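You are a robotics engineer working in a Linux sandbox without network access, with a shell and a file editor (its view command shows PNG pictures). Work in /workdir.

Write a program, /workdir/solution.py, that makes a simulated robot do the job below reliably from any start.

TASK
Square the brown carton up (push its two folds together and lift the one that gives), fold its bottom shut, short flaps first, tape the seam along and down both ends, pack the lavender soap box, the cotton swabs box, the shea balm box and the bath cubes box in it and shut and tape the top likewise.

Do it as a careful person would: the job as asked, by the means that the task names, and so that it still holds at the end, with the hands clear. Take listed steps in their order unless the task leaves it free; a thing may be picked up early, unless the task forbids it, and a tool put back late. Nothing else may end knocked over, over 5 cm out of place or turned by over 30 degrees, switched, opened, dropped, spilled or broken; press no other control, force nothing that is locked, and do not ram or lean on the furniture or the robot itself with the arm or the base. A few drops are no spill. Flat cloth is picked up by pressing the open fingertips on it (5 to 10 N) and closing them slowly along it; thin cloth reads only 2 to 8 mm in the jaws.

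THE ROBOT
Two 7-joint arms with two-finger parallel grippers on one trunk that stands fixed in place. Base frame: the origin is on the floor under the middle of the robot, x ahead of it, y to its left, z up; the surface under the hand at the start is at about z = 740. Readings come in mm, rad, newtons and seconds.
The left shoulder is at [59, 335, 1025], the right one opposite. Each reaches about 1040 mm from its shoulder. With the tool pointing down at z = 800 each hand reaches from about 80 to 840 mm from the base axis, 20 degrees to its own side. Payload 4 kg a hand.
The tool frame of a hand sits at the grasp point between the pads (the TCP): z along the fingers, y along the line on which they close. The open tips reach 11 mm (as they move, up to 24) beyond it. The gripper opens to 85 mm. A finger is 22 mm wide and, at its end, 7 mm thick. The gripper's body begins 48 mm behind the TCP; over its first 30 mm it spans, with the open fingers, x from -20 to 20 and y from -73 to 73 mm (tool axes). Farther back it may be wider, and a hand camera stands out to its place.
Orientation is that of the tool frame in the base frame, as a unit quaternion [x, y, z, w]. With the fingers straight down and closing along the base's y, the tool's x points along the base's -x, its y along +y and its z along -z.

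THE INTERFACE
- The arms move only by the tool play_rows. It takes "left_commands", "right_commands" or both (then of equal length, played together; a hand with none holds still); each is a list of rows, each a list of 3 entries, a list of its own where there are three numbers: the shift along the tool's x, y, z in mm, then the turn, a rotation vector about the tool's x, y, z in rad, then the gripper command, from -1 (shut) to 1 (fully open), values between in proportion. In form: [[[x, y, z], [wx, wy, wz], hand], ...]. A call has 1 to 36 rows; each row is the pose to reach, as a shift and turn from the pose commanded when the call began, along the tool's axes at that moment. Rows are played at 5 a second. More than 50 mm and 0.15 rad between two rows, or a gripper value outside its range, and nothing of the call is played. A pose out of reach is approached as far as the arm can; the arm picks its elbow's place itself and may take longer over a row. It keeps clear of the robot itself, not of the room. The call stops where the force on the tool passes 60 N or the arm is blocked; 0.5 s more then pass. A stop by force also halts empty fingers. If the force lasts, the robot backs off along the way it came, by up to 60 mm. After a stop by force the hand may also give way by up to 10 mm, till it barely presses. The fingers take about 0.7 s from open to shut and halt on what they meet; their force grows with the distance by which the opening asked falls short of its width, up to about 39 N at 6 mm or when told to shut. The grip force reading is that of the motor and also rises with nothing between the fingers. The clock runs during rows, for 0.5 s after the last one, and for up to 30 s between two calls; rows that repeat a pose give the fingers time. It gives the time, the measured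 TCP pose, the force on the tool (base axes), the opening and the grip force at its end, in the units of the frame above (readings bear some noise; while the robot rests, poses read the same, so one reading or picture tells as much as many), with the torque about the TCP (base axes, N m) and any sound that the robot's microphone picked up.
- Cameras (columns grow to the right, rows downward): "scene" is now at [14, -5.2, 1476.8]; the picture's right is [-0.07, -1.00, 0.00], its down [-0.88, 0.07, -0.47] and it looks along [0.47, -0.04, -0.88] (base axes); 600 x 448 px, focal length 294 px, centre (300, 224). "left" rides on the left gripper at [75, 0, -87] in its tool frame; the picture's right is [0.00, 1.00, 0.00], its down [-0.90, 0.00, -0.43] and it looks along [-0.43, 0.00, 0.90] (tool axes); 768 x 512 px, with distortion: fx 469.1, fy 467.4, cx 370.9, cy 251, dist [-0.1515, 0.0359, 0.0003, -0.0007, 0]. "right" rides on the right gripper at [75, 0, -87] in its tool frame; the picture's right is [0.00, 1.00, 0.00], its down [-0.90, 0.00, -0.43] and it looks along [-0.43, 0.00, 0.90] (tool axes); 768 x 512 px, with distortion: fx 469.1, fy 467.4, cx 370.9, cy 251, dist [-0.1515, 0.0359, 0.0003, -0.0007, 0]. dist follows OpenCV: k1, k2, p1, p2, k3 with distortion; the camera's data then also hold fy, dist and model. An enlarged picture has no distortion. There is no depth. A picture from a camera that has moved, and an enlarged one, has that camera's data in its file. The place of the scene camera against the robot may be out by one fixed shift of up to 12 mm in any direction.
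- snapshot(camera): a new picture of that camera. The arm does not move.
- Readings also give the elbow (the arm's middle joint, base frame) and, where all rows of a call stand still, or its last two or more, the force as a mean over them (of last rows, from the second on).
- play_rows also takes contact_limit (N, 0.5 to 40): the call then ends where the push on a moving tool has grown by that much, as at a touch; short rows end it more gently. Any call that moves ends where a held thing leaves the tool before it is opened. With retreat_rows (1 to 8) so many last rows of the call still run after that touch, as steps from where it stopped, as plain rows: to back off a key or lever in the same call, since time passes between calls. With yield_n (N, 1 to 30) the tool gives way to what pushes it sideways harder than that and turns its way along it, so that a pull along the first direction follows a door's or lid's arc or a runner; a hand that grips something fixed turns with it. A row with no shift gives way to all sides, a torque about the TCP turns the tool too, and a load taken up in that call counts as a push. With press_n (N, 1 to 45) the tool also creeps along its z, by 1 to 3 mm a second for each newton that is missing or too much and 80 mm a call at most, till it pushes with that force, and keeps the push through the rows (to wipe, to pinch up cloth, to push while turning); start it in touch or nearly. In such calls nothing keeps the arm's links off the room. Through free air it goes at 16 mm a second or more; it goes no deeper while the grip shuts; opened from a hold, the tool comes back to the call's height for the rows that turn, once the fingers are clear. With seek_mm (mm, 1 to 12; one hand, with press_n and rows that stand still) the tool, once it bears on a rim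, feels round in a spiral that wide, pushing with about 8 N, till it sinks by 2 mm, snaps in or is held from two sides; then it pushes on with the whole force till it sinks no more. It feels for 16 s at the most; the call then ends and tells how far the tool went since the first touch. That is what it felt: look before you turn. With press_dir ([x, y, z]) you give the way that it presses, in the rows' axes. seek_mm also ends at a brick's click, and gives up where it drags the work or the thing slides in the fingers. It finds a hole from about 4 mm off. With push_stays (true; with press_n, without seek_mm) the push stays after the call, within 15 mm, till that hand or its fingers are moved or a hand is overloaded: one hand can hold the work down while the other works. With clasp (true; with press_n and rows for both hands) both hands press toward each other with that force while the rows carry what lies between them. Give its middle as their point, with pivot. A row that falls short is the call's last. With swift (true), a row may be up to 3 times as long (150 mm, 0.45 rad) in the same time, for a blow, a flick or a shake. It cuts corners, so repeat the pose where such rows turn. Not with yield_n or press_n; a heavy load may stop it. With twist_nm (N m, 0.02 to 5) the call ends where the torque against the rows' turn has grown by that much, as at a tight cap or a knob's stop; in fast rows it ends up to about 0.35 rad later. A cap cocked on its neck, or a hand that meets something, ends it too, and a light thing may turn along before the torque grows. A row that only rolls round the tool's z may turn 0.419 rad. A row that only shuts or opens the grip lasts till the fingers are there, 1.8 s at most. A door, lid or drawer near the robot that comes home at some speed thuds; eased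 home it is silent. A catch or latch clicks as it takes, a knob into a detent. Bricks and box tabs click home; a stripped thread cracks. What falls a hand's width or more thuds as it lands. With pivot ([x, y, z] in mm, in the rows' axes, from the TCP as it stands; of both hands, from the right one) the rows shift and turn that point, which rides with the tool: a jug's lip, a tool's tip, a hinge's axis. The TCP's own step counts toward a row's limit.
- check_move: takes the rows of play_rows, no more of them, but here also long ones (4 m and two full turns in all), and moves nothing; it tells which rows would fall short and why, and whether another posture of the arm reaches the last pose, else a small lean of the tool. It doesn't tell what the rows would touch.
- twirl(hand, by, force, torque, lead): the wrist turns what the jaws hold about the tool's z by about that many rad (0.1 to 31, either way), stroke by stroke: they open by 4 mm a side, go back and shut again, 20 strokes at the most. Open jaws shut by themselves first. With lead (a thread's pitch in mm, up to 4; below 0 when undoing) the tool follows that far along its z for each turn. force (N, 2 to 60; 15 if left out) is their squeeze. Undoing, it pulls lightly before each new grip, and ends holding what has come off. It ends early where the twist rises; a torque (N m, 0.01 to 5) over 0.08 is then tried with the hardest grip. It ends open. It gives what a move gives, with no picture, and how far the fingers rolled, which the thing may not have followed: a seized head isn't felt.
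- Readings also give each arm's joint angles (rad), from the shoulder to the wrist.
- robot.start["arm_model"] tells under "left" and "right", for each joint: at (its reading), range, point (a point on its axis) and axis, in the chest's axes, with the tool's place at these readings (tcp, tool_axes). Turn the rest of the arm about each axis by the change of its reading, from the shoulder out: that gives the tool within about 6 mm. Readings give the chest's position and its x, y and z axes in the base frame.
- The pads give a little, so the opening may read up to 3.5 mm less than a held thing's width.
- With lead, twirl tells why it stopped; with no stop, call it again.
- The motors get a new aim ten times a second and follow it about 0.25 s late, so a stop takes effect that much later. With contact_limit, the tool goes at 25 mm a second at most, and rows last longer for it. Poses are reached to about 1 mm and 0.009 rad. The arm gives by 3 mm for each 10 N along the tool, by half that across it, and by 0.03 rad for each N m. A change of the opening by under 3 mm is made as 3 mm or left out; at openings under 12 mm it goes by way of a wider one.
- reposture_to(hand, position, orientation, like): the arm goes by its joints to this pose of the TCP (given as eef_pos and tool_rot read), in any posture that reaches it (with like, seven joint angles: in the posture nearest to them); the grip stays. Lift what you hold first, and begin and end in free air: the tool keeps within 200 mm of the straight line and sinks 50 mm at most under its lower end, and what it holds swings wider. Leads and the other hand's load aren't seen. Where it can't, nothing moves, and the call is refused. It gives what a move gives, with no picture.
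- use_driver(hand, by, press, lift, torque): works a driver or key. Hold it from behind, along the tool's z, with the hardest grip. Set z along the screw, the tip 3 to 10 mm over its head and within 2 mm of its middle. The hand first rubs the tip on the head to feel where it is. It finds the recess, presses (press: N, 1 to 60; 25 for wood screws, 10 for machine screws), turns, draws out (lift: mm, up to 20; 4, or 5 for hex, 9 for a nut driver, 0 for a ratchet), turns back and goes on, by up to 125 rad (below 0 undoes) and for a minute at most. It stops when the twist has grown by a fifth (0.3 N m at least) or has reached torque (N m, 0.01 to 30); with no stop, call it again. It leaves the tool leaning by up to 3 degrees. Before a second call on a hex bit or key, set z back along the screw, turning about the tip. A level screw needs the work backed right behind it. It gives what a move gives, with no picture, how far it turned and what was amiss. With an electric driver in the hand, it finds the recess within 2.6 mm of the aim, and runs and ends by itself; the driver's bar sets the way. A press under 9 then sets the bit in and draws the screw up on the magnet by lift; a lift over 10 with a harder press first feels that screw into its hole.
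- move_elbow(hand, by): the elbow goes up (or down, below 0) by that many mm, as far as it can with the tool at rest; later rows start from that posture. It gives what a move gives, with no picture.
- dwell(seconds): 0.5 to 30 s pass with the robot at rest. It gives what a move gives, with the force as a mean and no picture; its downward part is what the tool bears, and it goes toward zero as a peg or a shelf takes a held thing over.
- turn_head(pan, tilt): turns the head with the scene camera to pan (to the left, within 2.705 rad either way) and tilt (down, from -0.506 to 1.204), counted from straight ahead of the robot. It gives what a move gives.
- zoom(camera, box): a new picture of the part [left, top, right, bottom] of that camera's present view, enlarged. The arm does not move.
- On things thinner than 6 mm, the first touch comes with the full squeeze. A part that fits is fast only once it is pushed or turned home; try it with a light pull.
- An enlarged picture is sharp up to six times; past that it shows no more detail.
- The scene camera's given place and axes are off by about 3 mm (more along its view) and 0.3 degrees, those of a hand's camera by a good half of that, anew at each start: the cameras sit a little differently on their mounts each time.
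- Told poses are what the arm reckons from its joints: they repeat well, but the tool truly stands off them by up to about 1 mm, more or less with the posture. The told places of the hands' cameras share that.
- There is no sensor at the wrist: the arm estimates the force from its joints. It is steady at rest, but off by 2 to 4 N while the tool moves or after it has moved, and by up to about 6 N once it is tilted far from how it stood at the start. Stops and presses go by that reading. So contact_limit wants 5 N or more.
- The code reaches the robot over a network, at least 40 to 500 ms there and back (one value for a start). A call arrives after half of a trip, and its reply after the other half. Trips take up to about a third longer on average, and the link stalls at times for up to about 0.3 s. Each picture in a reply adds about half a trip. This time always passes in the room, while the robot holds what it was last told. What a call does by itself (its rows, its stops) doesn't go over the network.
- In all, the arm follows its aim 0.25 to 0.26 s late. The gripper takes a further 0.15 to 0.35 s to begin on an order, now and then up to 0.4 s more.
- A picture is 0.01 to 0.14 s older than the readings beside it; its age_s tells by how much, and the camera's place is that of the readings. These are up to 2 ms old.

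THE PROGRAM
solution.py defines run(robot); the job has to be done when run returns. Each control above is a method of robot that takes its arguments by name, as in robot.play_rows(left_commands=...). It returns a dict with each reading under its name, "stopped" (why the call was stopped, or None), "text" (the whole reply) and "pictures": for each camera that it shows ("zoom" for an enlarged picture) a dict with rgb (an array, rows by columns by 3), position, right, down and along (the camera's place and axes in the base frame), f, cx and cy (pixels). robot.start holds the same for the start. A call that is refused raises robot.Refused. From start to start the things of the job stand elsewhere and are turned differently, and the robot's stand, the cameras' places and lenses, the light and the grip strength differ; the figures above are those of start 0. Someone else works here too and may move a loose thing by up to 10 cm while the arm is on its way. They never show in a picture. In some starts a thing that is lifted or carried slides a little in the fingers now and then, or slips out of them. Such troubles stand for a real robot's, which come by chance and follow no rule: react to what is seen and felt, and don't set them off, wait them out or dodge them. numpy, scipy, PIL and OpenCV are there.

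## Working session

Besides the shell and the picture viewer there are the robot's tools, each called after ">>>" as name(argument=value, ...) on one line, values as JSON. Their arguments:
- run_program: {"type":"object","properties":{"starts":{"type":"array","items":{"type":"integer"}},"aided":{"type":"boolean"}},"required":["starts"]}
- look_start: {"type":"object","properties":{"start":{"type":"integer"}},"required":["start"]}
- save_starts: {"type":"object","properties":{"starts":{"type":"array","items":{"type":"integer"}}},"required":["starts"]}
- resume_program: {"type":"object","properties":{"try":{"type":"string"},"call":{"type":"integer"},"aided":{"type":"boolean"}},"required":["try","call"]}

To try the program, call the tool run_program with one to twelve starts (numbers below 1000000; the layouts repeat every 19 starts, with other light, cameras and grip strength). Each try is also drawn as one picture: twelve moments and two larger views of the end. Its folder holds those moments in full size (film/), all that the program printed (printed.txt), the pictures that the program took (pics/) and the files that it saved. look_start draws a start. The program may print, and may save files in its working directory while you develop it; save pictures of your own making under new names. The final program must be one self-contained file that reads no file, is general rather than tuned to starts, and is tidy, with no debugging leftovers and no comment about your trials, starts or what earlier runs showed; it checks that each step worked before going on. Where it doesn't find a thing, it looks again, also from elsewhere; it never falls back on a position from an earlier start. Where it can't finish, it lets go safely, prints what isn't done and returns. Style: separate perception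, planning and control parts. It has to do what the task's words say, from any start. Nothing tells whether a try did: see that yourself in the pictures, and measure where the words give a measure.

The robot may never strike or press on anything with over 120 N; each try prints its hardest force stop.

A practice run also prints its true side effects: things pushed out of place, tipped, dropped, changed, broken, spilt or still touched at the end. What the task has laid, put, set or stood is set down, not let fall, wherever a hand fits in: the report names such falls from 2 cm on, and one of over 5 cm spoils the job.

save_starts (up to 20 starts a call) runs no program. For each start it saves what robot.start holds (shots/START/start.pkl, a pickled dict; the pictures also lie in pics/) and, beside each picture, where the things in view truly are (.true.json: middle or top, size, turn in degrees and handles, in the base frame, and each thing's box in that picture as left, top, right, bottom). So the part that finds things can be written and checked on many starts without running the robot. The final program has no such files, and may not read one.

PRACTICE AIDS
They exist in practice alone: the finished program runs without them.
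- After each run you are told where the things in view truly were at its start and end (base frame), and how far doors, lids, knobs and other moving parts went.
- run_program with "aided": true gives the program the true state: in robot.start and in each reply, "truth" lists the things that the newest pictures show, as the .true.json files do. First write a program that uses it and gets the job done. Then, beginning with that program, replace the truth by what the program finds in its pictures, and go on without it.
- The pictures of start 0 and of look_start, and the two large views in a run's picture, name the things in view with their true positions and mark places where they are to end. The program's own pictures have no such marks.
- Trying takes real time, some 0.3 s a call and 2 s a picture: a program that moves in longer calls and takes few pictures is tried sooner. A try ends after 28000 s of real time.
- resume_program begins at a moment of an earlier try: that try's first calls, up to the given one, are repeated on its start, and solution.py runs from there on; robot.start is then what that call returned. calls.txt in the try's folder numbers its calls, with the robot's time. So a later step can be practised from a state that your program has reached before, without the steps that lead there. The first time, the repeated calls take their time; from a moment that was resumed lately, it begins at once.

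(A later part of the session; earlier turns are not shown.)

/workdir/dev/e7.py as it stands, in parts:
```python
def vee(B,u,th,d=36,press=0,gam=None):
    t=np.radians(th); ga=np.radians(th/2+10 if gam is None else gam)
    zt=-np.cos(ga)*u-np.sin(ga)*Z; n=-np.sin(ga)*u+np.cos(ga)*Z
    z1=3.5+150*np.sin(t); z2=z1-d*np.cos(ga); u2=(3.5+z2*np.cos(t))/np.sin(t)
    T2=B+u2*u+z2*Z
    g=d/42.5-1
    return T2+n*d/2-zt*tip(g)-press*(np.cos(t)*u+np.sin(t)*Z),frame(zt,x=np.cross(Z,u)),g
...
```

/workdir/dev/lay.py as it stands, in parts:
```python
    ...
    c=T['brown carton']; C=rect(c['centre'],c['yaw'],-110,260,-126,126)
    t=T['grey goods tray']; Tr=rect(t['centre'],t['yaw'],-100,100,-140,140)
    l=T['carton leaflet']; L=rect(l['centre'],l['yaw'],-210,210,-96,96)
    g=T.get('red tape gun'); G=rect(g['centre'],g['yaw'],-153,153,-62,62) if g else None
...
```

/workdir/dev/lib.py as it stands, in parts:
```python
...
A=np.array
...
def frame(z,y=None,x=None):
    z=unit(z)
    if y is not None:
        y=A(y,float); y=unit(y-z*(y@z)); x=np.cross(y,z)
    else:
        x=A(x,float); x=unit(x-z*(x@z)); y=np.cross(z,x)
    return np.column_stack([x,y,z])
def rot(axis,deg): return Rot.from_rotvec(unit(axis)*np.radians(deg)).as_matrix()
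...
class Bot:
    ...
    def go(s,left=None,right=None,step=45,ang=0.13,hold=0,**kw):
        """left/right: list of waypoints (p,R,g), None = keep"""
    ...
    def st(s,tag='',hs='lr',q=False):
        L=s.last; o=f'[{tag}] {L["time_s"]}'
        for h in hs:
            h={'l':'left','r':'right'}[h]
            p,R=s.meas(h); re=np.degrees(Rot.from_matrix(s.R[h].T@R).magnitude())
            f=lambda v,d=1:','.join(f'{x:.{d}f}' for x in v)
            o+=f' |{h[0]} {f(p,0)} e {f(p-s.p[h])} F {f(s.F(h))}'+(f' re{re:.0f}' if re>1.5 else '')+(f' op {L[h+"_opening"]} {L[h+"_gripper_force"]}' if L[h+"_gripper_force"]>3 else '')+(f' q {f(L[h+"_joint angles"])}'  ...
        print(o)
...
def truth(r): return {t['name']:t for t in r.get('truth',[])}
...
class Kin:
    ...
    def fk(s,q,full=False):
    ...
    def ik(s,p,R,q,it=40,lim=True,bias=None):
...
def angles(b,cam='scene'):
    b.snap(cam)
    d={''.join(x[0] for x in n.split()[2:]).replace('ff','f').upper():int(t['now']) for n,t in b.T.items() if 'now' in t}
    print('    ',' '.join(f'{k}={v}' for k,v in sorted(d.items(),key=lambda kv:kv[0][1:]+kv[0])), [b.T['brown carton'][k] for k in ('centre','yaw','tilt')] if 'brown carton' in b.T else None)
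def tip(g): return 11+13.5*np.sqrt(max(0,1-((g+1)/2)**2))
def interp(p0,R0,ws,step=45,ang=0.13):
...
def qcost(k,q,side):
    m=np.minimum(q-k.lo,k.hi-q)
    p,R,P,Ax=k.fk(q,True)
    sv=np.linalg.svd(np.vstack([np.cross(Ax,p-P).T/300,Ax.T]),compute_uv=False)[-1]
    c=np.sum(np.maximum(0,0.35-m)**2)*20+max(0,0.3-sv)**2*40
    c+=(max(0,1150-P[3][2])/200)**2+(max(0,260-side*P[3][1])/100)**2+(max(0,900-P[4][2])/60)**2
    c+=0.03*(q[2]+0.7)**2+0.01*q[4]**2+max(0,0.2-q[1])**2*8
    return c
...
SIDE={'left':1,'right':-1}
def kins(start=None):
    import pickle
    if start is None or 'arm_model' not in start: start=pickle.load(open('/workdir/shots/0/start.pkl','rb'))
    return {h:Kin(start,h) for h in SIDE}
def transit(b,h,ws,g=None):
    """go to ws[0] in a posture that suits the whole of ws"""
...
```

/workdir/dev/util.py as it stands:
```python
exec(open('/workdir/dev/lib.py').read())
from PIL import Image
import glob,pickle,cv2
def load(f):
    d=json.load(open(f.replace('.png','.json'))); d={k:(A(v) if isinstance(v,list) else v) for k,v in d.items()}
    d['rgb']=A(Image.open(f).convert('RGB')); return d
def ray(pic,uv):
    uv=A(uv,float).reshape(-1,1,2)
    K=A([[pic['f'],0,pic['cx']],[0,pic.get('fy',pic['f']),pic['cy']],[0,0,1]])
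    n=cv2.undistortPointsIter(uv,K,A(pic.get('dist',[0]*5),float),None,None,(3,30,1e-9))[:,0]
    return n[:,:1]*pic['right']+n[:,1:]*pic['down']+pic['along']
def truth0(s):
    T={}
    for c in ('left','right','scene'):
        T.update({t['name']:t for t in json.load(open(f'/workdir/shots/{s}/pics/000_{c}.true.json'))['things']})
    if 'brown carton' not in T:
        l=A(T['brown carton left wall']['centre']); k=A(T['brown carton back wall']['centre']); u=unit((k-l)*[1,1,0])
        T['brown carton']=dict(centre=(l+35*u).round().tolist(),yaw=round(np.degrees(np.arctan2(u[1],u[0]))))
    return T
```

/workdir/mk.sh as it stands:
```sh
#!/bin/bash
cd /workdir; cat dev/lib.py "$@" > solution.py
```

```bash
cd /workdir && sed -i "s/l=T\['carton leaflet'\]/l=T.get('carton leaflet',dict(centre=[2000,0,0],yaw=0))/; s/t=T\['grey goods tray'\]/t=T.get('grey goods tray',dict(centre=[2000,0,0],yaw=0))/" dev/lay.py && python3 dev/lay.py
```

```text
0 [529.0, -145.0] -95.0 tray 27 leaf 124 
1 [463.0, -148.0] -121.0 tray 39 leaf 55 
2 [411.0, -220.0] -121.0 tray 186 leaf 69 
3 [440.0, -125.0] -90.0 tray 104 leaf 108 
4 [363.0, -181.0] -61 tray 33 leaf 23 gun 46
5 [545.0, -192.0] -56.0 tray 69 leaf 1024 gun 12
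6 [450.0, -159.0] -106.0 tray 134 leaf 105 
7 [369.0, -83.0] -67.0 tray 63 leaf 14 
8 [390.0, -275.0] -90.0 tray 120 leaf 108 
9 [447.0, -163.0] -75.0 tray 47 leaf 13 
10 [403.0, -77.0] -98.0 tray 49 leaf 105 
11 [441.0, -196.0] -82.0 tray 58 leaf 6 
12 [436.0, -191.0] -91.0 tray 33 leaf 2 gun 35
13 [441.0, -168.0] -72.0 tray 27 leaf 1183 gun 38
14 [440.0, -129.0] -61.0 tray 123 leaf 1131 
15 [479.0, -196.0] -69.0 tray 62 leaf 32 
16 [404.0, -85.0] -92.0 tray 47 leaf 123 
17 [482.0, -231.0] -73.0 tray 33 leaf 1164 gun 57
18 [476.0, -121.0] -83.0 tray 114 leaf 50 
```

View /workdir/v/a.png

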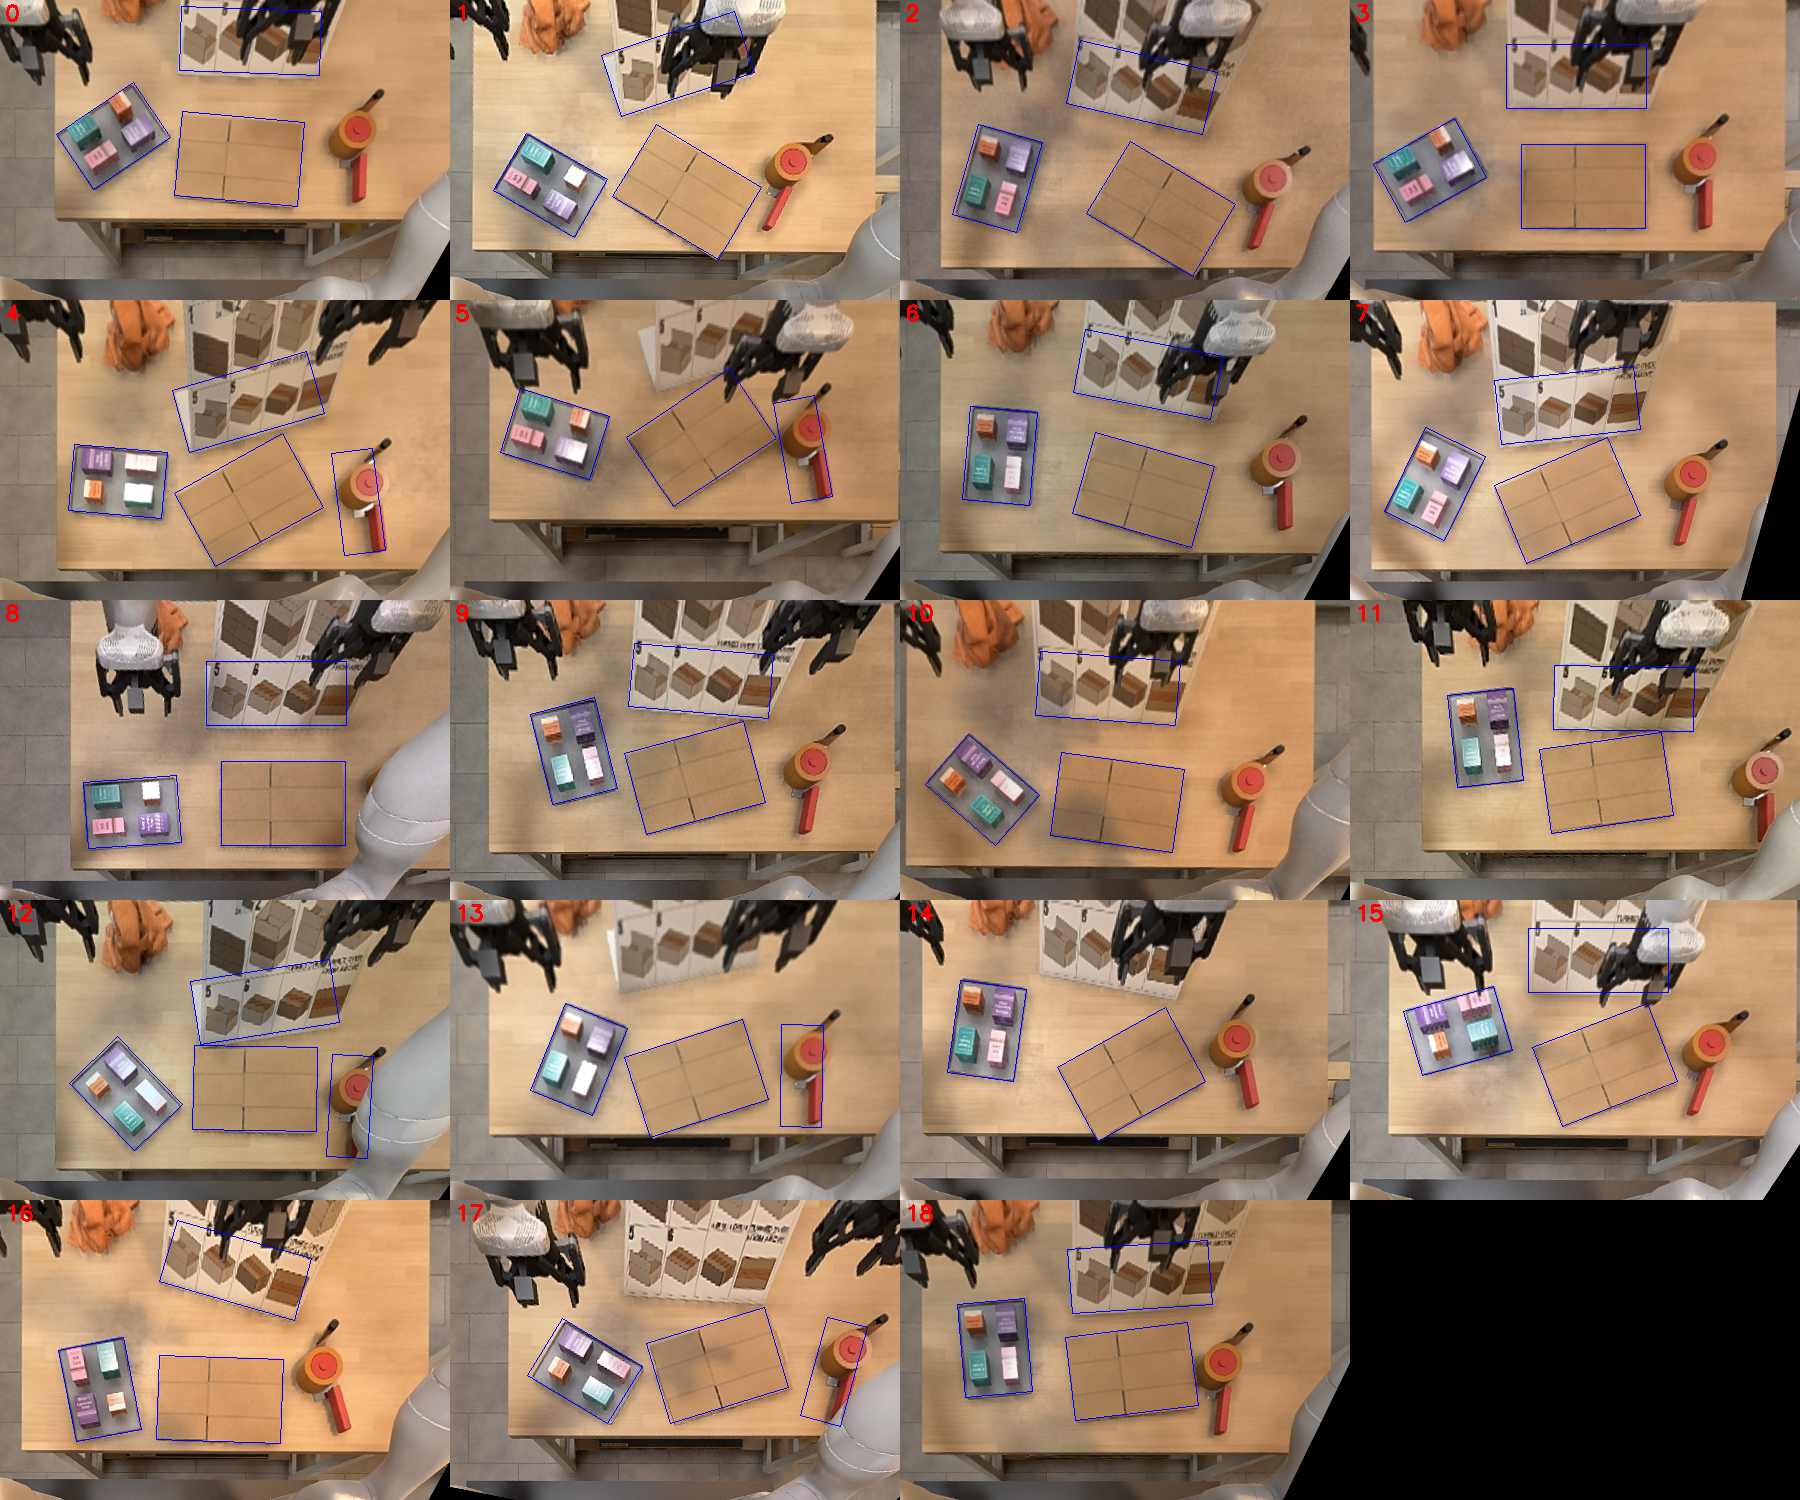

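```bash
cd /workdir && python3 - <<'E'
s=open('dev/e7.py').read()
open('dev/vee.py','w').write(s[:s.index('def run')])
E
cat > dev/e8.py <<'E'
def run(robot):
    b=Bot(robot)
    a=np.radians(-95); u=A([np.cos(a),np.sin(a),0]); w=np.cross(Z,u)
    o=A([528,-145,740.])-110*u; zt=20
    RL=frame(-Z,x=-u)
    b.go(right=[(o+(229+150*np.cos(t))*u+Z*(zt+150*np.sin(t)),) for t in np.radians(np.arange(58,20,-3))],step=8); angles(b)
    b.go(right=[(b.p['right']+u*40,),(b.p['right']+u*60+Z*80,)],step=15)
    th0=b.T['brown carton left wall']['now']
    R=rot(w,-20)@RL; sh=40
    b.go(left=(o+(sh-11)*u+Z*6-R[:,2]*18,R),step=8,hold=2); b.st('shift'); angles(b)
    c=A(b.T['brown carton']['centre']); B=c+110*u; B[2]=743.5
    ws=[]
    for t in np.arange(th0-5,86,3):
        p,R,g=vee(B,u,t,d=44); ws.append((p-R[:,2]*40*np.clip((th0+15-t)/20,0,1),R,g))
    p,R,g=ws[0]
    transit(b,'right',[(p-R[:,2]*40+Z*20,R)]+ws+[vee(B,u,135)],g)
    b.go(right=ws+[vee(B,u,85,d=44)],step=8,hold=2); b.st('85',q=True); angles(b)
    b.go(right=vee(B,u,85,press=4,d=44),step=8,hold=2); b.st('press')
    b.go(left=[(b.p['left']-u*15+Z*10,),(b.p['left']-u*90+Z*200,)]); b.st('left off'); angles(b)
    last=85
    for th in (100,115,125,135):
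        b.go(right=[vee(B,u,t,press=4,d=44) for t in np.linspace(last,th,6)],step=8,hold=2); b.st(th); angles(b)
        last=th
    b.go(right=[vee(B,u,t,press=np.clip((t-110)/5,-5,4),d=44) for t in np.linspace(th,75,24)],step=8,hold=2); b.st('back'); angles(b)
    b.go(right=(b.p['right']-b.R['right'][:,2]*60,),step=10); angles(b)
E
./mk.sh dev/vee.py dev/e8.py
```

```text
(no output)
```

>>> resume_program(try="runs/018_start0", call=8, aided=true)

```text
start 0: the program ran to its end; ended at 82 s after 23 calls; force stops 0; side effects: none; picture: runs/019_start0/film.png
truly, at the start (base frame, mm): brown carton middle [529.0, -145.0, 742.0], turned -95.0 degrees; lavender soap box middle [592.0, 80.0, 761.0], turned 34.0 degrees; brown carton inside top [484.0, -141.0, 818.0], turned -95.0 degrees; cotton swabs box middle [592.0, 238.0, 764.0], turned 34.0 degrees; shea balm box middle [666.0, 131.0, 764.0], turned 34.0 degrees; bath cubes box middle [518.0, 187.0, 762.0], turned 34.0 degrees; grey goods tray middle [592.0, 159.0, 746.0], turned 34.0 degrees; brown carton left wall middle [532.0, -110.0, 748.0], turned to 2.0 degrees (shut 90.0, open 0.0); brown carton back wall middle [515.0, -294.0, 751.0], turned to 178.0 degrees (shut 90.0, open 0.0); brown carton front bottom flap middle [440.0, -136.0, 742.0], turned to 0.0 degrees (shut 90.0, open 0.0); brown carton left bottom flap middle [448.0, -102.0, 748.0], turned to 0.0 degrees (shut 90.0, open 0.0); brown carton back bottom flap middle [426.0, -286.0, 751.0], turned to 0.0 degrees (shut 90.0, open 0.0); brown carton front top flap middle [617.0, -153.0, 742.0], turned to 0.0 degrees (shut 90.0, open 0.0); brown carton left top flap middle [617.0, -118.0, 748.0], turned to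 0.0 degrees (shut 90.0, open 0.0); brown carton back top flap middle [603.0, -303.0, 751.0], turned to 0.0 degrees (shut 90.0, open 0.0); carton leaflet middle [877.0, -251.0, 873.0], turned -92.0 degrees
truly, at the end (base frame, mm): brown carton middle [525.0, -174.0, 742.0], turned -95.0 degrees; lavender soap box middle [592.0, 75.0, 761.0], turned 35.0 degrees; brown carton inside top [481.0, -170.0, 818.0], turned -95.0 degrees; cotton swabs box middle [590.0, 233.0, 764.0], turned 35.0 degrees; shea balm box middle [666.0, 127.0, 764.0], turned 35.0 degrees; bath cubes box middle [517.0, 181.0, 762.0], turned 35.0 degrees; brown carton back wall middle [513.0, -322.0, 759.0], turned to 174.7 degrees (shut 90.0, open 0.0); brown carton back bottom flap middle [424.0, -315.0, 759.0], turned to 0.0 degrees (shut 90.0, open 0.0); brown carton back top flap middle [601.0, -330.0, 759.0], turned to 0.0 degrees (shut 90.0, open 0.0); brown carton right bottom flap middle [425.0, -351.0, 749.0], turned to -0.0 degrees (shut 90.0, open 0.0); grey goods tray middle [591.0, 154.0, 746.0], turned 35.0 degrees; red tape gun middle [545.0, -559.0, 769.0], turned -2.0 degrees; brown carton left wall middle [528.0, -138.0, 753.0], turned to 5.3 degrees (shut 90.0, open 0.0); brown carton left top flap middle [613.0, -145.0, 753.0], turned to 0.0 degrees (shut 90.0, open 0.0); brown carton left bottom flap middle [444.0, -131.0, 753.0], turned to 0.0 degrees (shut 90.0, open 0.0); brown carton front bottom flap middle [437.0, -166.0, 742.0], turned to 0.0 degrees (shut 90.0, open 0.0)
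truly, parts that move: brown carton left wall turns from 90 (shut) to 0 (open) degrees: 2 at the start, 2 to 61.3 on the way, 5.3 at the end; brown carton back wall turns from 90 (shut) to 0 (open) degrees: 178 at the start, 118.7 to 178 on the way, 174.7 at the end; brown carton front bottom flap turns from 90 (shut) to 0 (open) degrees: 0 at the start, 0 to 0 on the way, 0 at the end; brown carton left bottom flap turns from 90 (shut) to 0 (open) degrees: 0 at the start, 0 to 0 on the way, 0 at the end; brown carton back bottom flap turns from 90 (shut) to 0 (open) degrees: 0 at the start, 0 to 0 on the way, 0 at the end; brown carton front top flap turns from 90 (shut) to 0 (open) degrees: 0 at the start, 0 to 0 on the way, 0 at the end; brown carton left top flap turns from 90 (shut) to 0 (open) degrees: 0 at the start, 0 to 0 on the way, 0 at the end; brown carton back top flap turns from 90 (shut) to 0 (open) degrees: 0 at the start, 0 to 0 on the way, 0 at the end
state restored 41.2_539.9_-339.1.pkl [  41.2  539.8 -339. ]
     BBF=0 FBF=0 LBF=0 RBF=0 BTF=0 FTF=0 LTF=0 BW=155 LW=24 [[528.0, -145.0, 742.0], -95.0, 0]
[shift] 49.1 |l 536,-58,763 e 0.2,-0.0,0.1 F -0.1,2.0,0.3 |r 500,-462,896 e 0.0,0.1,-0.1 F 1.8,-1.1,0.1
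     BBF=0 FBF=0 LBF=0 RBF=0 BTF=0 FTF=0 LTF=0 BW=162 LW=17 [[525.0, -177.0, 742.0], -95.0, 0]
transit right 0.04 0.53 [-1.1  1.3 -0.6  1.4 -0.4  1.4  0.8]
[85] 60.5 |l 536,-58,764 e 0.0,0.3,0.8 F -1.0,1.2,1.2 q 0.1,1.2,-1.0,1.4,-2.3,-0.8,0.5 |r 514,-298,901 e -0.4,-0.1,-0.0 F 0.6,-1.1,-0.5 q -1.0,1.0,-1.2,1.7,0.3,0.9,-0.2
     BBF=0 FBF=0 LBF=0 RBF=0 BTF=0 FTF=0 LTF=0 BW=174 LW=5 [[525.0, -174.0, 742.0], -95.0, 0]
[press] 62.0 |l 536,-58,764 e 0.0,0.3,0.8 F -1.0,1.3,1.3 |r 514,-296,897 e -0.1,0.7,-0.2 F 0.6,-1.5,0.2
[left off] 64.0 |l 543,31,963 e -0.2,-0.2,0.3 F -0.6,-0.5,-2.3 |r 514,-296,897 e 0.0,0.7,-0.1 F 0.8,-1.7,0.1
     BBF=0 FBF=0 LBF=0 RBF=0 BTF=0 FTF=0 LTF=0 BW=174 LW=5 [[525.0, -174.0, 742.0], -95.0, 0]
[100] 66.4 |l 543,32,963 e -0.1,0.1,-0.1 F -0.6,-0.6,-2.2 |r 518,-261,900 e 0.1,-0.4,0.3 F 0.2,-1.5,0.2
     BBF=0 FBF=0 LBF=0 RBF=0 BTF=0 FTF=0 LTF=0 BW=174 LW=5 [[525.0, -174.0, 742.0], -95.0, 0]
[115] 68.9 |l 543,32,963 e -0.1,0.1,-0.1 F -0.7,-0.5,-2.4 |r 521,-224,892 e 0.3,-0.6,0.1 F 1.1,-3.4,0.2
     BBF=0 FBF=0 LBF=0 RBF=0 BTF=0 FTF=0 LTF=0 BW=174 LW=5 [[525.0, -174.0, 742.0], -95.0, 0]
[125] 71.4 |l 543,32,963 e -0.1,0.1,-0.1 F -0.3,-0.2,-2.4 |r 523,-200,881 e 0.4,-0.0,-0.3 F 0.3,-1.7,0.7
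     BBF=0 FBF=0 LBF=0 RBF=0 BTF=0 FTF=0 LTF=0 BW=174 LW=5 [[525.0, -174.0, 742.0], -95.0, 0]
[135] 73.8 |l 543,32,963 e -0.1,0.1,-0.1 F -0.6,-0.5,-2.0 |r 525,-178,868 e -0.2,-0.2,0.2 F 2.0,-2.3,1.3
     BBF=0 FBF=0 LBF=0 RBF=0 BTF=0 FTF=0 LTF=0 BW=174 LW=5 [[525.0, -174.0, 742.0], -95.0, 0]
[back] 79.9 |l 543,31,963 e -0.1,-0.1,-0.1 F -0.6,-1.1,-2.4 |r 513,-322,899 e 0.3,0.1,0.1 F 0.8,-1.2,-0.7
     BBF=0 FBF=0 LBF=0 RBF=0 BTF=0 FTF=0 LTF=0 BW=174 LW=5 [[525.0, -174.0, 742.0], -95.0, 0]
     BBF=0 FBF=0 LBF=0 RBF=0 BTF=0 LTF=0 BW=174 LW=5 [[525.0, -174.0, 742.0], -95.0, 0]
```

```bash
cd /workdir
cat > dev/cl.py <<'E'
def plate(n,e,tau):
    t=np.radians(tau)
    return frame(-(np.sin(t)*n+np.cos(t)*e),x=-np.cos(t)*n+np.sin(t)*e)
def plate_pose(c,n,e,tau,g):
    R=plate(n,e,tau); return c-11*R[:,0]-tip(g)*R[:,2],R,g
def pitch(w,p): return np.cos(np.radians(p))*Z-np.sin(np.radians(p))*w
def ramp(x,a,b): return float(np.clip((x-a)/(b-a),0,1))
def square_path(o,u,g=0.6,TAU=50):
    """o = left fold on the table"""
    L=[];R=[]
    for th in (0,1,2,3,4,6,8,11,14,18,22,26,30,35,40,45,50,55,60,65,70,75,80,85,90):
        t=np.radians(max(th,2)); pre=17*(1-ramp(th,15,45))
        tl=TAU*ramp(th,20,80); tr=TAU*ramp(th,30,75)
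        hl=2+22*np.sin(np.radians(tl))+35*ramp(th,55,90)
        ul=min(0,-3.5*np.sin(t))+max(0,hl-6)/np.tan(t)
        hr=min(2+150*np.sin(np.radians(th)),102)
        cu,cz=220+150*np.cos(t)+3.5*np.sin(t),3.5+150*np.sin(t)-3.5*np.cos(t)
        if cz>hr: ur=max(cu-(cz-hr)/np.tan(t),cu-(cz-hr)*np.tan(np.radians(tr)))
        else: ur=cu
        L.append(plate_pose(o+(ul+pre)*u+hl*Z,-u,Z,tl,g)); R.append(plate_pose(o+(ur-pre)*u+hr*Z,u,Z,tr,g))
    return L,R
def clasp_pose(c,u,e,half,tau,g):
    return plate_pose(c-half*u,-u,e,tau,g),plate_pose(c+half*u,u,e,tau,g)
E
cat > dev/e9.py <<'E'
def run(robot):
    b=Bot(robot); T=truth(robot.start)
    c=A(T['brown carton']['centre']); a=np.radians(T['brown carton']['yaw'])
    u=A([np.cos(a),np.sin(a),0]); w=np.cross(Z,u)
    o=c-110*u; o[2]=740
    g=0.6; TAU=50; P0=45
    u2=-Y; w2=X; o2=A([480,-65,740.])
    L,R=square_path(o2,u2,g)
    c2=o2+110*u2+Z*78.5
    tipw=[clasp_pose(c2+Z*75,u2,pitch(w2,p),106,TAU,g) for p in (P0,P0-45,P0-90)]
    RL=frame(-Z,x=u); RR=frame(-Z,x=-u); z=tip(g)
    transit(b,'left',[(o+40*u+Z*200,RL),(o+40*u+Z*20,RL)]+L[::4]+[t[0] for t in tipw],g)
    transit(b,'right',[(o+330*u+Z*200,RR),(o+330*u+Z*20,RR)]+R[::4]+[t[1] for t in tipw],g); b.st(q=True)
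    b.go(left=(o+40*u+Z*50,),right=(o+330*u+Z*50,))
    b.go(left=(o+40*u+Z*(z+4),),right=(o+330*u+Z*(z+4),),step=8,hold=2); b.st('press')
    b.go(left=(o2+40*u2+Z*(z+4),L[0][1]),right=(o2+330*u2+Z*(z+4),R[0][1]),step=8,hold=2); b.st('slid')
    b.go(left=(b.p['left']+Z*25,),right=(b.p['right']+Z*25,)); angles(b)
    c=A(b.T['brown carton']['centre']); a=np.radians(b.T['brown carton']['yaw'])
    u=A([np.cos(a),np.sin(a),0]); w=np.cross(Z,u); o=c-110*u; o[2]=740
    L,R=square_path(o,u,g)
    b.go(left=[(L[0][0]-30*u+Z*25,L[0][1]),(L[0][0]-30*u,)],right=[(R[0][0]+30*u+Z*25,R[0][1]),(R[0][0]+30*u,)],step=15)
    b.go(left=L[:16],right=R[:16],step=4,hold=2); b.st('45'); angles(b)
    b.go(left=L[16:],right=R[16:],step=6,ang=0.06,hold=2); b.st('90',q=True); angles(b)
    c=o+110*u+Z*78.5
    l,r=clasp_pose(c,u,pitch(w,P0),112.5,TAU,g)
    b.go(left=l,right=r,step=6,ang=0.06,hold=2); b.st('pitched',q=True); angles(b)
    l,r=clasp_pose(c,u,pitch(w,P0),106,TAU,g)
    b.go(left=l,right=r,step=3,hold=2); b.st('squeezed'); angles(b)
    b.mem.update(c=c,u=u)
    ws=[clasp_pose(c+Z*(126.5*np.sin(t)+78.5*np.cos(t)-78.5+15),u,pitch(w,P0-np.degrees(t)),106,TAU,g) for t in np.radians(np.arange(0,91,6))]
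    b.go(left=[x[0] for x in ws],right=[x[1] for x in ws],step=10,ang=0.06,hold=2); b.st('tipped',q=True); angles(b)
    b.go(left=(b.p['left']-Z*15,),right=(b.p['right']-Z*15,),step=3,hold=2); b.st('down'); angles(b)
    b.go(left=(b.p['left']-u*40,),right=(b.p['right']+u*40,),step=3,hold=2); b.st('open'); angles(b)
E
./mk.sh dev/cl.py dev/e9.py
```

```text
(no output)
```

>>> run_program(starts=[0], aided=true)

```text
start 0: the program crashed; ended at 0 s after 1 calls; force stops 0; side effects: none; picture: runs/020_start0/film.png
truly, at the start (base frame, mm): brown carton middle [529.0, -145.0, 742.0], turned -95.0 degrees; lavender soap box middle [592.0, 80.0, 761.0], turned 34.0 degrees; brown carton inside top [484.0, -141.0, 818.0], turned -95.0 degrees; cotton swabs box middle [592.0, 238.0, 764.0], turned 34.0 degrees; shea balm box middle [666.0, 131.0, 764.0], turned 34.0 degrees; bath cubes box middle [518.0, 187.0, 762.0], turned 34.0 degrees; grey goods tray middle [592.0, 159.0, 746.0], turned 34.0 degrees; brown carton left wall middle [532.0, -110.0, 748.0], turned to 2.0 degrees (shut 90.0, open 0.0); brown carton back wall middle [515.0, -294.0, 751.0], turned to 178.0 degrees (shut 90.0, open 0.0); brown carton front bottom flap middle [440.0, -136.0, 742.0], turned to 0.0 degrees (shut 90.0, open 0.0); brown carton left bottom flap middle [448.0, -102.0, 748.0], turned to 0.0 degrees (shut 90.0, open 0.0); brown carton back bottom flap middle [426.0, -286.0, 751.0], turned to 0.0 degrees (shut 90.0, open 0.0); brown carton front top flap middle [617.0, -153.0, 742.0], turned to 0.0 degrees (shut 90.0, open 0.0); brown carton left top flap middle [617.0, -118.0, 748.0], turned to 0.0 degrees (shut 90.0, open 0.0); brown carton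 back top flap middle [603.0, -303.0, 751.0], turned to 0.0 degrees (shut 90.0, open 0.0); carton leaflet middle [877.0, -251.0, 873.0], turned -92.0 degrees
truly, at the end (base frame, mm): brown carton middle [529.0, -145.0, 742.0], turned -95.0 degrees; lavender soap box middle [592.0, 80.0, 761.0], turned 34.0 degrees; brown carton inside top [484.0, -141.0, 818.0], turned -95.0 degrees; cotton swabs box middle [592.0, 238.0, 764.0], turned 34.0 degrees; shea balm box middle [666.0, 131.0, 764.0], turned 34.0 degrees; bath cubes box middle [518.0, 187.0, 762.0], turned 34.0 degrees; grey goods tray middle [592.0, 159.0, 746.0], turned 34.0 degrees; brown carton left wall middle [532.0, -110.0, 748.0], turned to 2.0 degrees (shut 90.0, open 0.0); brown carton back wall middle [515.0, -294.0, 751.0], turned to 178.0 degrees (shut 90.0, open 0.0); brown carton front bottom flap middle [440.0, -136.0, 742.0], turned to 0.0 degrees (shut 90.0, open 0.0); brown carton left bottom flap middle [448.0, -102.0, 748.0], turned to 0.0 degrees (shut 90.0, open 0.0); brown carton back bottom flap middle [426.0, -286.0, 751.0], turned to 0.0 degrees (shut 90.0, open 0.0); brown carton front top flap middle [617.0, -153.0, 742.0], turned to 0.0 degrees (shut 90.0, open 0.0); brown carton left top flap middle [617.0, -118.0, 748.0], turned to 0.0 degrees (shut 90.0, open 0.0); brown carton back top flap middle [603.0, -303.0, 751.0], turned to 0.0 degrees (shut 90.0, open 0.0); carton leaflet middle [877.0, -251.0, 873.0], turned -92.0 degrees
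truly, parts that move: brown carton left wall turns from 90 (shut) to 0 (open) degrees: 2 at the start, 2 to 2 on the way, 2 at the end; brown carton back wall turns from 90 (shut) to 0 (open) degrees: 178 at the start, 178 to 178 on the way, 178 at the end; brown carton front bottom flap turns from 90 (shut) to 0 (open) degrees: 0 at the start, 0 to 0 on the way, 0 at the end; brown carton left bottom flap turns from 90 (shut) to 0 (open) degrees: 0 at the start, 0 to 0 on the way, 0 at the end; brown carton back bottom flap turns from 90 (shut) to 0 (open) degrees: 0 at the start, 0 to 0 on the way, 0 at the end; brown carton front top flap turns from 90 (shut) to 0 (open) degrees: 0 at the start, 0 to 0 on the way, 0 at the end; brown carton left top flap turns from 90 (shut) to 0 (open) degrees: 0 at the start, 0 to 0 on the way, 0 at the end; brown carton back top flap turns from 90 (shut) to 0 (open) degrees: 0 at the start, 0 to 0 on the way, 0 at the end
transit left 0.93 1.86 [ 0.4  0.9 -0.8  0.9  0.6  1.5  0.7]
Traceback (most recent call last):
  File "solution.py", line 266, in run
    transit(b,'left',[(o+40*u+Z*200,RL),(o+40*u+Z*20,RL)]+L[::4]+[t[0] for t in tipw],g)
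    ~~~~~~~^^^^^^^^^^^^^^^^^^^^^^^^^^^^^^^^^^^^^^^^^^^^^^^^^^^^^^^^^^^^^^^^^^^^^^^^^^^^^
  File "solution.py", line 188, in transit
    b.last=b.r.reposture_to(hand=h,position=A(ws[0][0],float).tolist(),orientation=Rot.from_matrix(ws[0][1]).as_quat().tolist(),like=q.tolist())
           ~~~~~~~~~~~~~~~~^^^^^^^^^^^^^^^^^^^^^^^^^^^^^^^^^^^^^^^^^^^^^^^^^^^^^^^^^^^^^^^^^^^^^^^^^^^^^^^^^^^^^^^^^^^^^^^^^^^^^^^^^^^^^^^^^^^^^
Refused: it found no way there; nothing moved
```

```bash
cd /workdir && cat > dev/t.py <<'E'
exec(open('dev/util.py').read()); exec(open('dev/cl.py').read())
np.set_printoptions(precision=2)
K=kins()
for x0,y0 in ((480,-65),(380,-30),(400,-170)):
  for P0 in (45,35):
    u2=-Y; w2=X; o2=A([x0,y0,740.]); g=.6; TAU=50
    L,R=square_path(o2,u2,g); c2=o2+110*u2+Z*78.5
    tipw=[clasp_pose(c2+Z*dz,u2,pitch(w2,p),106,TAU,g) for p,dz in ((P0,0),(P0-45,75),(P0-90,60))]
    for h,i,W in (('left',0,L),('right',1,R)):
        k=K[h]; q=k.at.copy(); q=A(pickle.load(open('shots/0/start.pkl','rb'))[h+'_joint angles']); p,Rr=k.fk(q)
        print(x0,y0,P0,h)
        for w in [(W[0][0]+Z*200,W[0][1]),W[0],W[15],W[-1]]+[t[i] for t in tipw]:
            for pp,RR in interp(p,Rr,[w],step=20,ang=.1): q,e,er=k.ik(pp,RR,q,it=8)
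            p,Rr=w[0],w[1]; P=k.fk(q,True)[2]
            if (x0,P0)!=(0,35): print('   ',q,round(e,1),'c %.2f'%qcost(k,q,SIDE[h]),P[3].round(),P[5].round())
E
sed -i '1a import pickle' dev/t.py; python3 dev/t.py | head -64
```

```text
480 -65 45 left
    [ 0.64  0.73 -0.25  1.09  0.17  1.34  0.7 ] 0.0 c 0.87 [ 287.  167. 1340.] [ 480.  -71. 1271.]
    [ 0.65  0.96 -0.21  1.32  0.22  0.88  0.66] 0.0 c 1.79 [ 336.  126. 1269.] [ 480.  -71. 1071.]
    [ 0.28  0.9  -0.46  1.66  0.12  0.44  0.92] 0.0 c 0.03 [ 377.  243. 1288.] [ 480.   61. 1053.]
    [-0.29  1.2  -0.98  1.86  0.15  0.16  1.29] 0.0 c 0.00 [ 433.  448. 1181.] [480. 197. 997.]
    [-0.04  1.12 -0.7   2.28  0.28 -0.91  1.64] 0.0 c 0.19 [ 436.  353. 1211.] [337. 190. 962.]
    [-0.31  1.   -1.08  1.83  0.08  0.31  1.18] 0.0 c 0.00 [ 392.  446. 1255.] [ 480.  190. 1096.]
    [-0.21  1.28 -1.01  1.31 -0.15  1.05  0.91] 0.0 c 0.00 [ 452.  420. 1150.] [ 623.  190. 1022.]
480 -65 45 right
    [-0.56  0.42 -0.46  1.67  0.2   1.1   1.61] 0.0 c 0.00 [ 199. -424. 1411.] [ 480. -429. 1271.]
    [-0.44  0.74 -0.3   1.9   0.39  0.56  1.45] 0.0 c 0.01 [ 314. -456. 1336.] [ 480. -429. 1071.]
    [-0.78  0.68 -0.62  1.76  0.12  0.88  1.75] 0.0 c 0.00 [ 240. -519. 1355.] [ 480. -497. 1154.]
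    [-0.98  1.03 -0.85  1.75 -0.14  0.91  2.  ] 0.0 c 0.00 [ 253. -633. 1244.] [ 480. -547. 1045.]
    [-1.36  1.39 -1.1   2.16  0.09  0.23  2.64] 0.0 c 0.06 [ 137. -736. 1104.] [ 337. -540.  962.]
    [-0.99  0.93 -0.89  1.74 -0.19  0.98  1.96] 0.0 c 0.00 [ 236. -615. 1280.] [ 480. -540. 1096.]
    [-0.65  1.16 -0.63  1.23 -0.22  1.63  1.39] 0.0 c 0.00 [ 363. -567. 1196.] [ 623. -540. 1022.]
480 -65 35 left
    [ 0.64  0.73 -0.25  1.09  0.17  1.34  0.7 ] 0.0 c 0.87 [ 287.  167. 1340.] [ 480.  -71. 1271.]
    [ 0.65  0.96 -0.21  1.32  0.22  0.88  0.66] 0.0 c 1.79 [ 336.  126. 1269.] [ 480.  -71. 1071.]
    [ 0.28  0.9  -0.46  1.66  0.12  0.44  0.92] 0.0 c 0.03 [ 377.  243. 1288.] [ 480.   61. 1053.]
    [-0.29  1.2  -0.98  1.86  0.15  0.16  1.29] 0.0 c 0.00 [ 433.  448. 1181.] [480. 197. 997.]
    [-0.12  1.08 -0.78  2.21  0.26 -0.65  1.52] 0.0 c 0.02 [ 425.  379. 1228.] [364. 190. 985.]
    [-0.3   1.05 -1.08  1.72  0.02  0.5   1.13] 0.0 c 0.00 [ 404.  446. 1238.] [ 515.  190. 1093.]
    [-0.18  1.35 -0.99  1.21 -0.2   1.19  0.83] 0.0 c 0.02 [ 461.  410. 1123.] [646. 190. 995.]
480 -65 35 right
    [-0.56  0.42 -0.46  1.67  0.2   1.1   1.61] 0.0 c 0.00 [ 199. -424. 1411.] [ 480. -429. 1271.]
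    [-0.44  0.74 -0.3   1.9   0.39  0.56  1.45] 0.0 c 0.01 [ 314. -456. 1336.] [ 480. -429. 1071.]
    [-0.78  0.68 -0.62  1.76  0.12  0.88  1.75] 0.0 c 0.00 [ 240. -519. 1355.] [ 480. -497. 1154.]
    [-0.98  1.03 -0.85  1.75 -0.14  0.91  2.  ] 0.0 c 0.00 [ 253. -633. 1244.] [ 480. -547. 1045.]
    [-1.28  1.28 -1.06  2.1   0.01  0.33  2.5 ] 0.0 c 0.00 [ 165. -717. 1152.] [ 364. -540.  984.]
    [-0.9   0.95 -0.82  1.63 -0.2   1.14  1.82] 0.0 c 0.00 [ 265. -600. 1274.] [ 515. -540. 1093.]
    [-0.6   1.23 -0.59  1.12 -0.26  1.77  1.26] 0.0 c 0.12 [ 384. -558. 1168.] [ 646. -540.  995.]
380 -30 45 left
    [ 0.65  0.51 -0.31  1.48  0.17  1.17  0.58] 0.0 c 0.25 [ 227.  210. 1392.] [ 380.  -36. 1271.]
    [ 0.7   0.8  -0.23  1.71  0.27  0.66  0.49] 0.0 c 1.48 [ 294.  139. 1318.] [ 380.  -36. 1071.]
    [ 0.29  0.79 -0.49  2.02  0.23  0.19  0.74] 0.0 c 0.01 [ 345.  251. 1324.] [ 380.   96. 1053.]
    [-0.33  1.13 -0.93  2.21  0.45 -0.13  1.  ] 0.0 c 0.02 [ 415.  462. 1209.] [380. 232. 997.]
    [ 0.16  1.15 -0.5   2.53  0.3  -1.41  1.6 ] 37.3 c 2.47 [ 440.  276. 1198.] [255. 213. 952.]
    [-0.44  0.94 -1.18  2.18  0.39  0.09  0.84] 0.0 c 0.01 [ 361.  481. 1278.] [ 380.  225. 1096.]
    [-0.42  1.34 -1.23  1.74  0.12  0.79  0.72] 0.0 c 0.02 [ 428.  505. 1129.] [ 523.  225. 1022.]
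380 -30 45 right
    [-0.65  0.18 -0.52  1.98  0.11  1.    1.65] 0.0 c 0.00 [ 115. -380. 1439.] [ 380. -394. 1271.]
    [-0.38  0.62 -0.24  2.25  0.46  0.32  1.31] 0.0 c 0.17 [ 284. -426. 1368.] [ 380. -394. 1071.]
    [-0.95  0.53 -0.76  2.11  0.12  0.71  1.73] 0.0 c 0.00 [ 176. -506. 1389.] [ 380. -462. 1154.]
    [-1.15  0.99 -0.95  2.11 -0.09  0.68  1.99] 0.0 c 0.00 [ 197. -652. 1259.] [ 380. -512. 1045.]
    [-1.49  1.41 -1.01  2.47  0.3   0.02  2.55] 0.0 c 1.69 [  85. -744. 1099.] [ 237. -505.  962.]
    [-1.18  0.88 -1.05  2.1  -0.15  0.77  1.94] 0.0 c 0.00 [ 173. -631. 1297.] [ 380. -505. 1096.]
    [-0.79  1.05 -0.72  1.67 -0.19  1.35  1.41] 0.0 c 0.00 [ 312. -592. 1237.] [ 523. -505. 1022.]
380 -30 35 left
    [ 0.65  0.51 -0.31  1.48  0.17  1.17  0.58] 0.0 c 0.25 [ 227.  210. 1392.] [ 380.  -36. 1271.]
    [ 0.7   0.8  -0.23  1.71  0.27  0.66  0.49] 0.0 c 1.48 [ 294.  139. 1318.] [ 380.  -36. 1071.]
    [ 0.29  0.79 -0.49  2.02  0.23  0.19  0.74] 0.0 c 0.01 [ 345.  251. 1324.] [ 380.   96. 1053.]
    [-0.33  1.13 -0.93  2.21  0.45 -0.13  1.  ] 0.0 c 0.02 [ 415.  462. 1209.] [380. 232. 997.]
    [ 0.06  1.03 -0.56  2.53  0.32 -1.09  1.42] 9.8 c 2.51 [ 420.  314. 1243.] [269. 222. 983.]
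    [-0.46  1.05 -1.24  2.08  0.37  0.29  0.78] 0.0 c 0.01 [ 379.  500. 1241.] [ 415.  225. 1093.]
    [-0.4   1.41 -1.23  1.65  0.08  0.91  0.65] 0.0 c 0.08 [ 437.  502. 1096.] [546. 225. 995.]
380 -30 35 right
    [-0.65  0.18 -0.52  1.98  0.11  1.    1.65] 0.0 c 0.00 [ 115. -380. 1439.] [ 380. -394. 1271.]
    [-0.38  0.62 -0.24  2.25  0.46  0.32  1.31] 0.0 c 0.17 [ 284. -426. 1368.] [ 380. -394. 1071.]
    [-0.95  0.53 -0.76  2.11  0.12  0.71  1.73] 0.0 c 0.00 [ 176. -506. 1389.] [ 380. -462. 1154.]
    [-1.15  0.99 -0.95  2.11 -0.09  0.68  1.99] 0.0 c 0.00 [ 197. -652. 1259.] [ 380. -512. 1045.]
    [-1.41  1.29 -1.03  2.42  0.18  0.11  2.42] 0.0 c 1.13 [ 115. -729. 1147.] [ 264. -505.  984.]
    [-1.08  0.88 -0.96  2.   -0.17  0.92  1.82] 0.0 c 0.00 [ 204. -616. 1298.] [ 415. -505. 1093.]
    [-0.73  1.11 -0.67  1.58 -0.22  1.47  1.31] 0.0 c 0.00 [ 336. -585. 1214.] [ 546. -505.  995.]Exception ignored on flushing sys.stdout:
BrokenPipeError: [Errno 32] Broken pipe
```

```bash
cd /workdir && sed -i 's/(max(0,260-side\*P\[3\]\[1\])\/100)/(max(0,150-side*P[3][1])\/100)/' dev/lib.py && python3 - <<'E'
s=open('dev/e9.py').read()
a=s.index("    transit(b,'left'"); b=s.index("    b.go(left=(o+40*u+Z*50,)")
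s=s[:a]+"    b.go(left=(o+40*u+Z*200,RL,g),right=(o+330*u+Z*200,RR,g)); b.st(q=True)\n"+s[b:]
s=s.replace('P0=45','P0=35')
open('dev/e9.py','w').write(s)
E
./mk.sh dev/cl.py dev/e9.py
```

```text
(no output)
```

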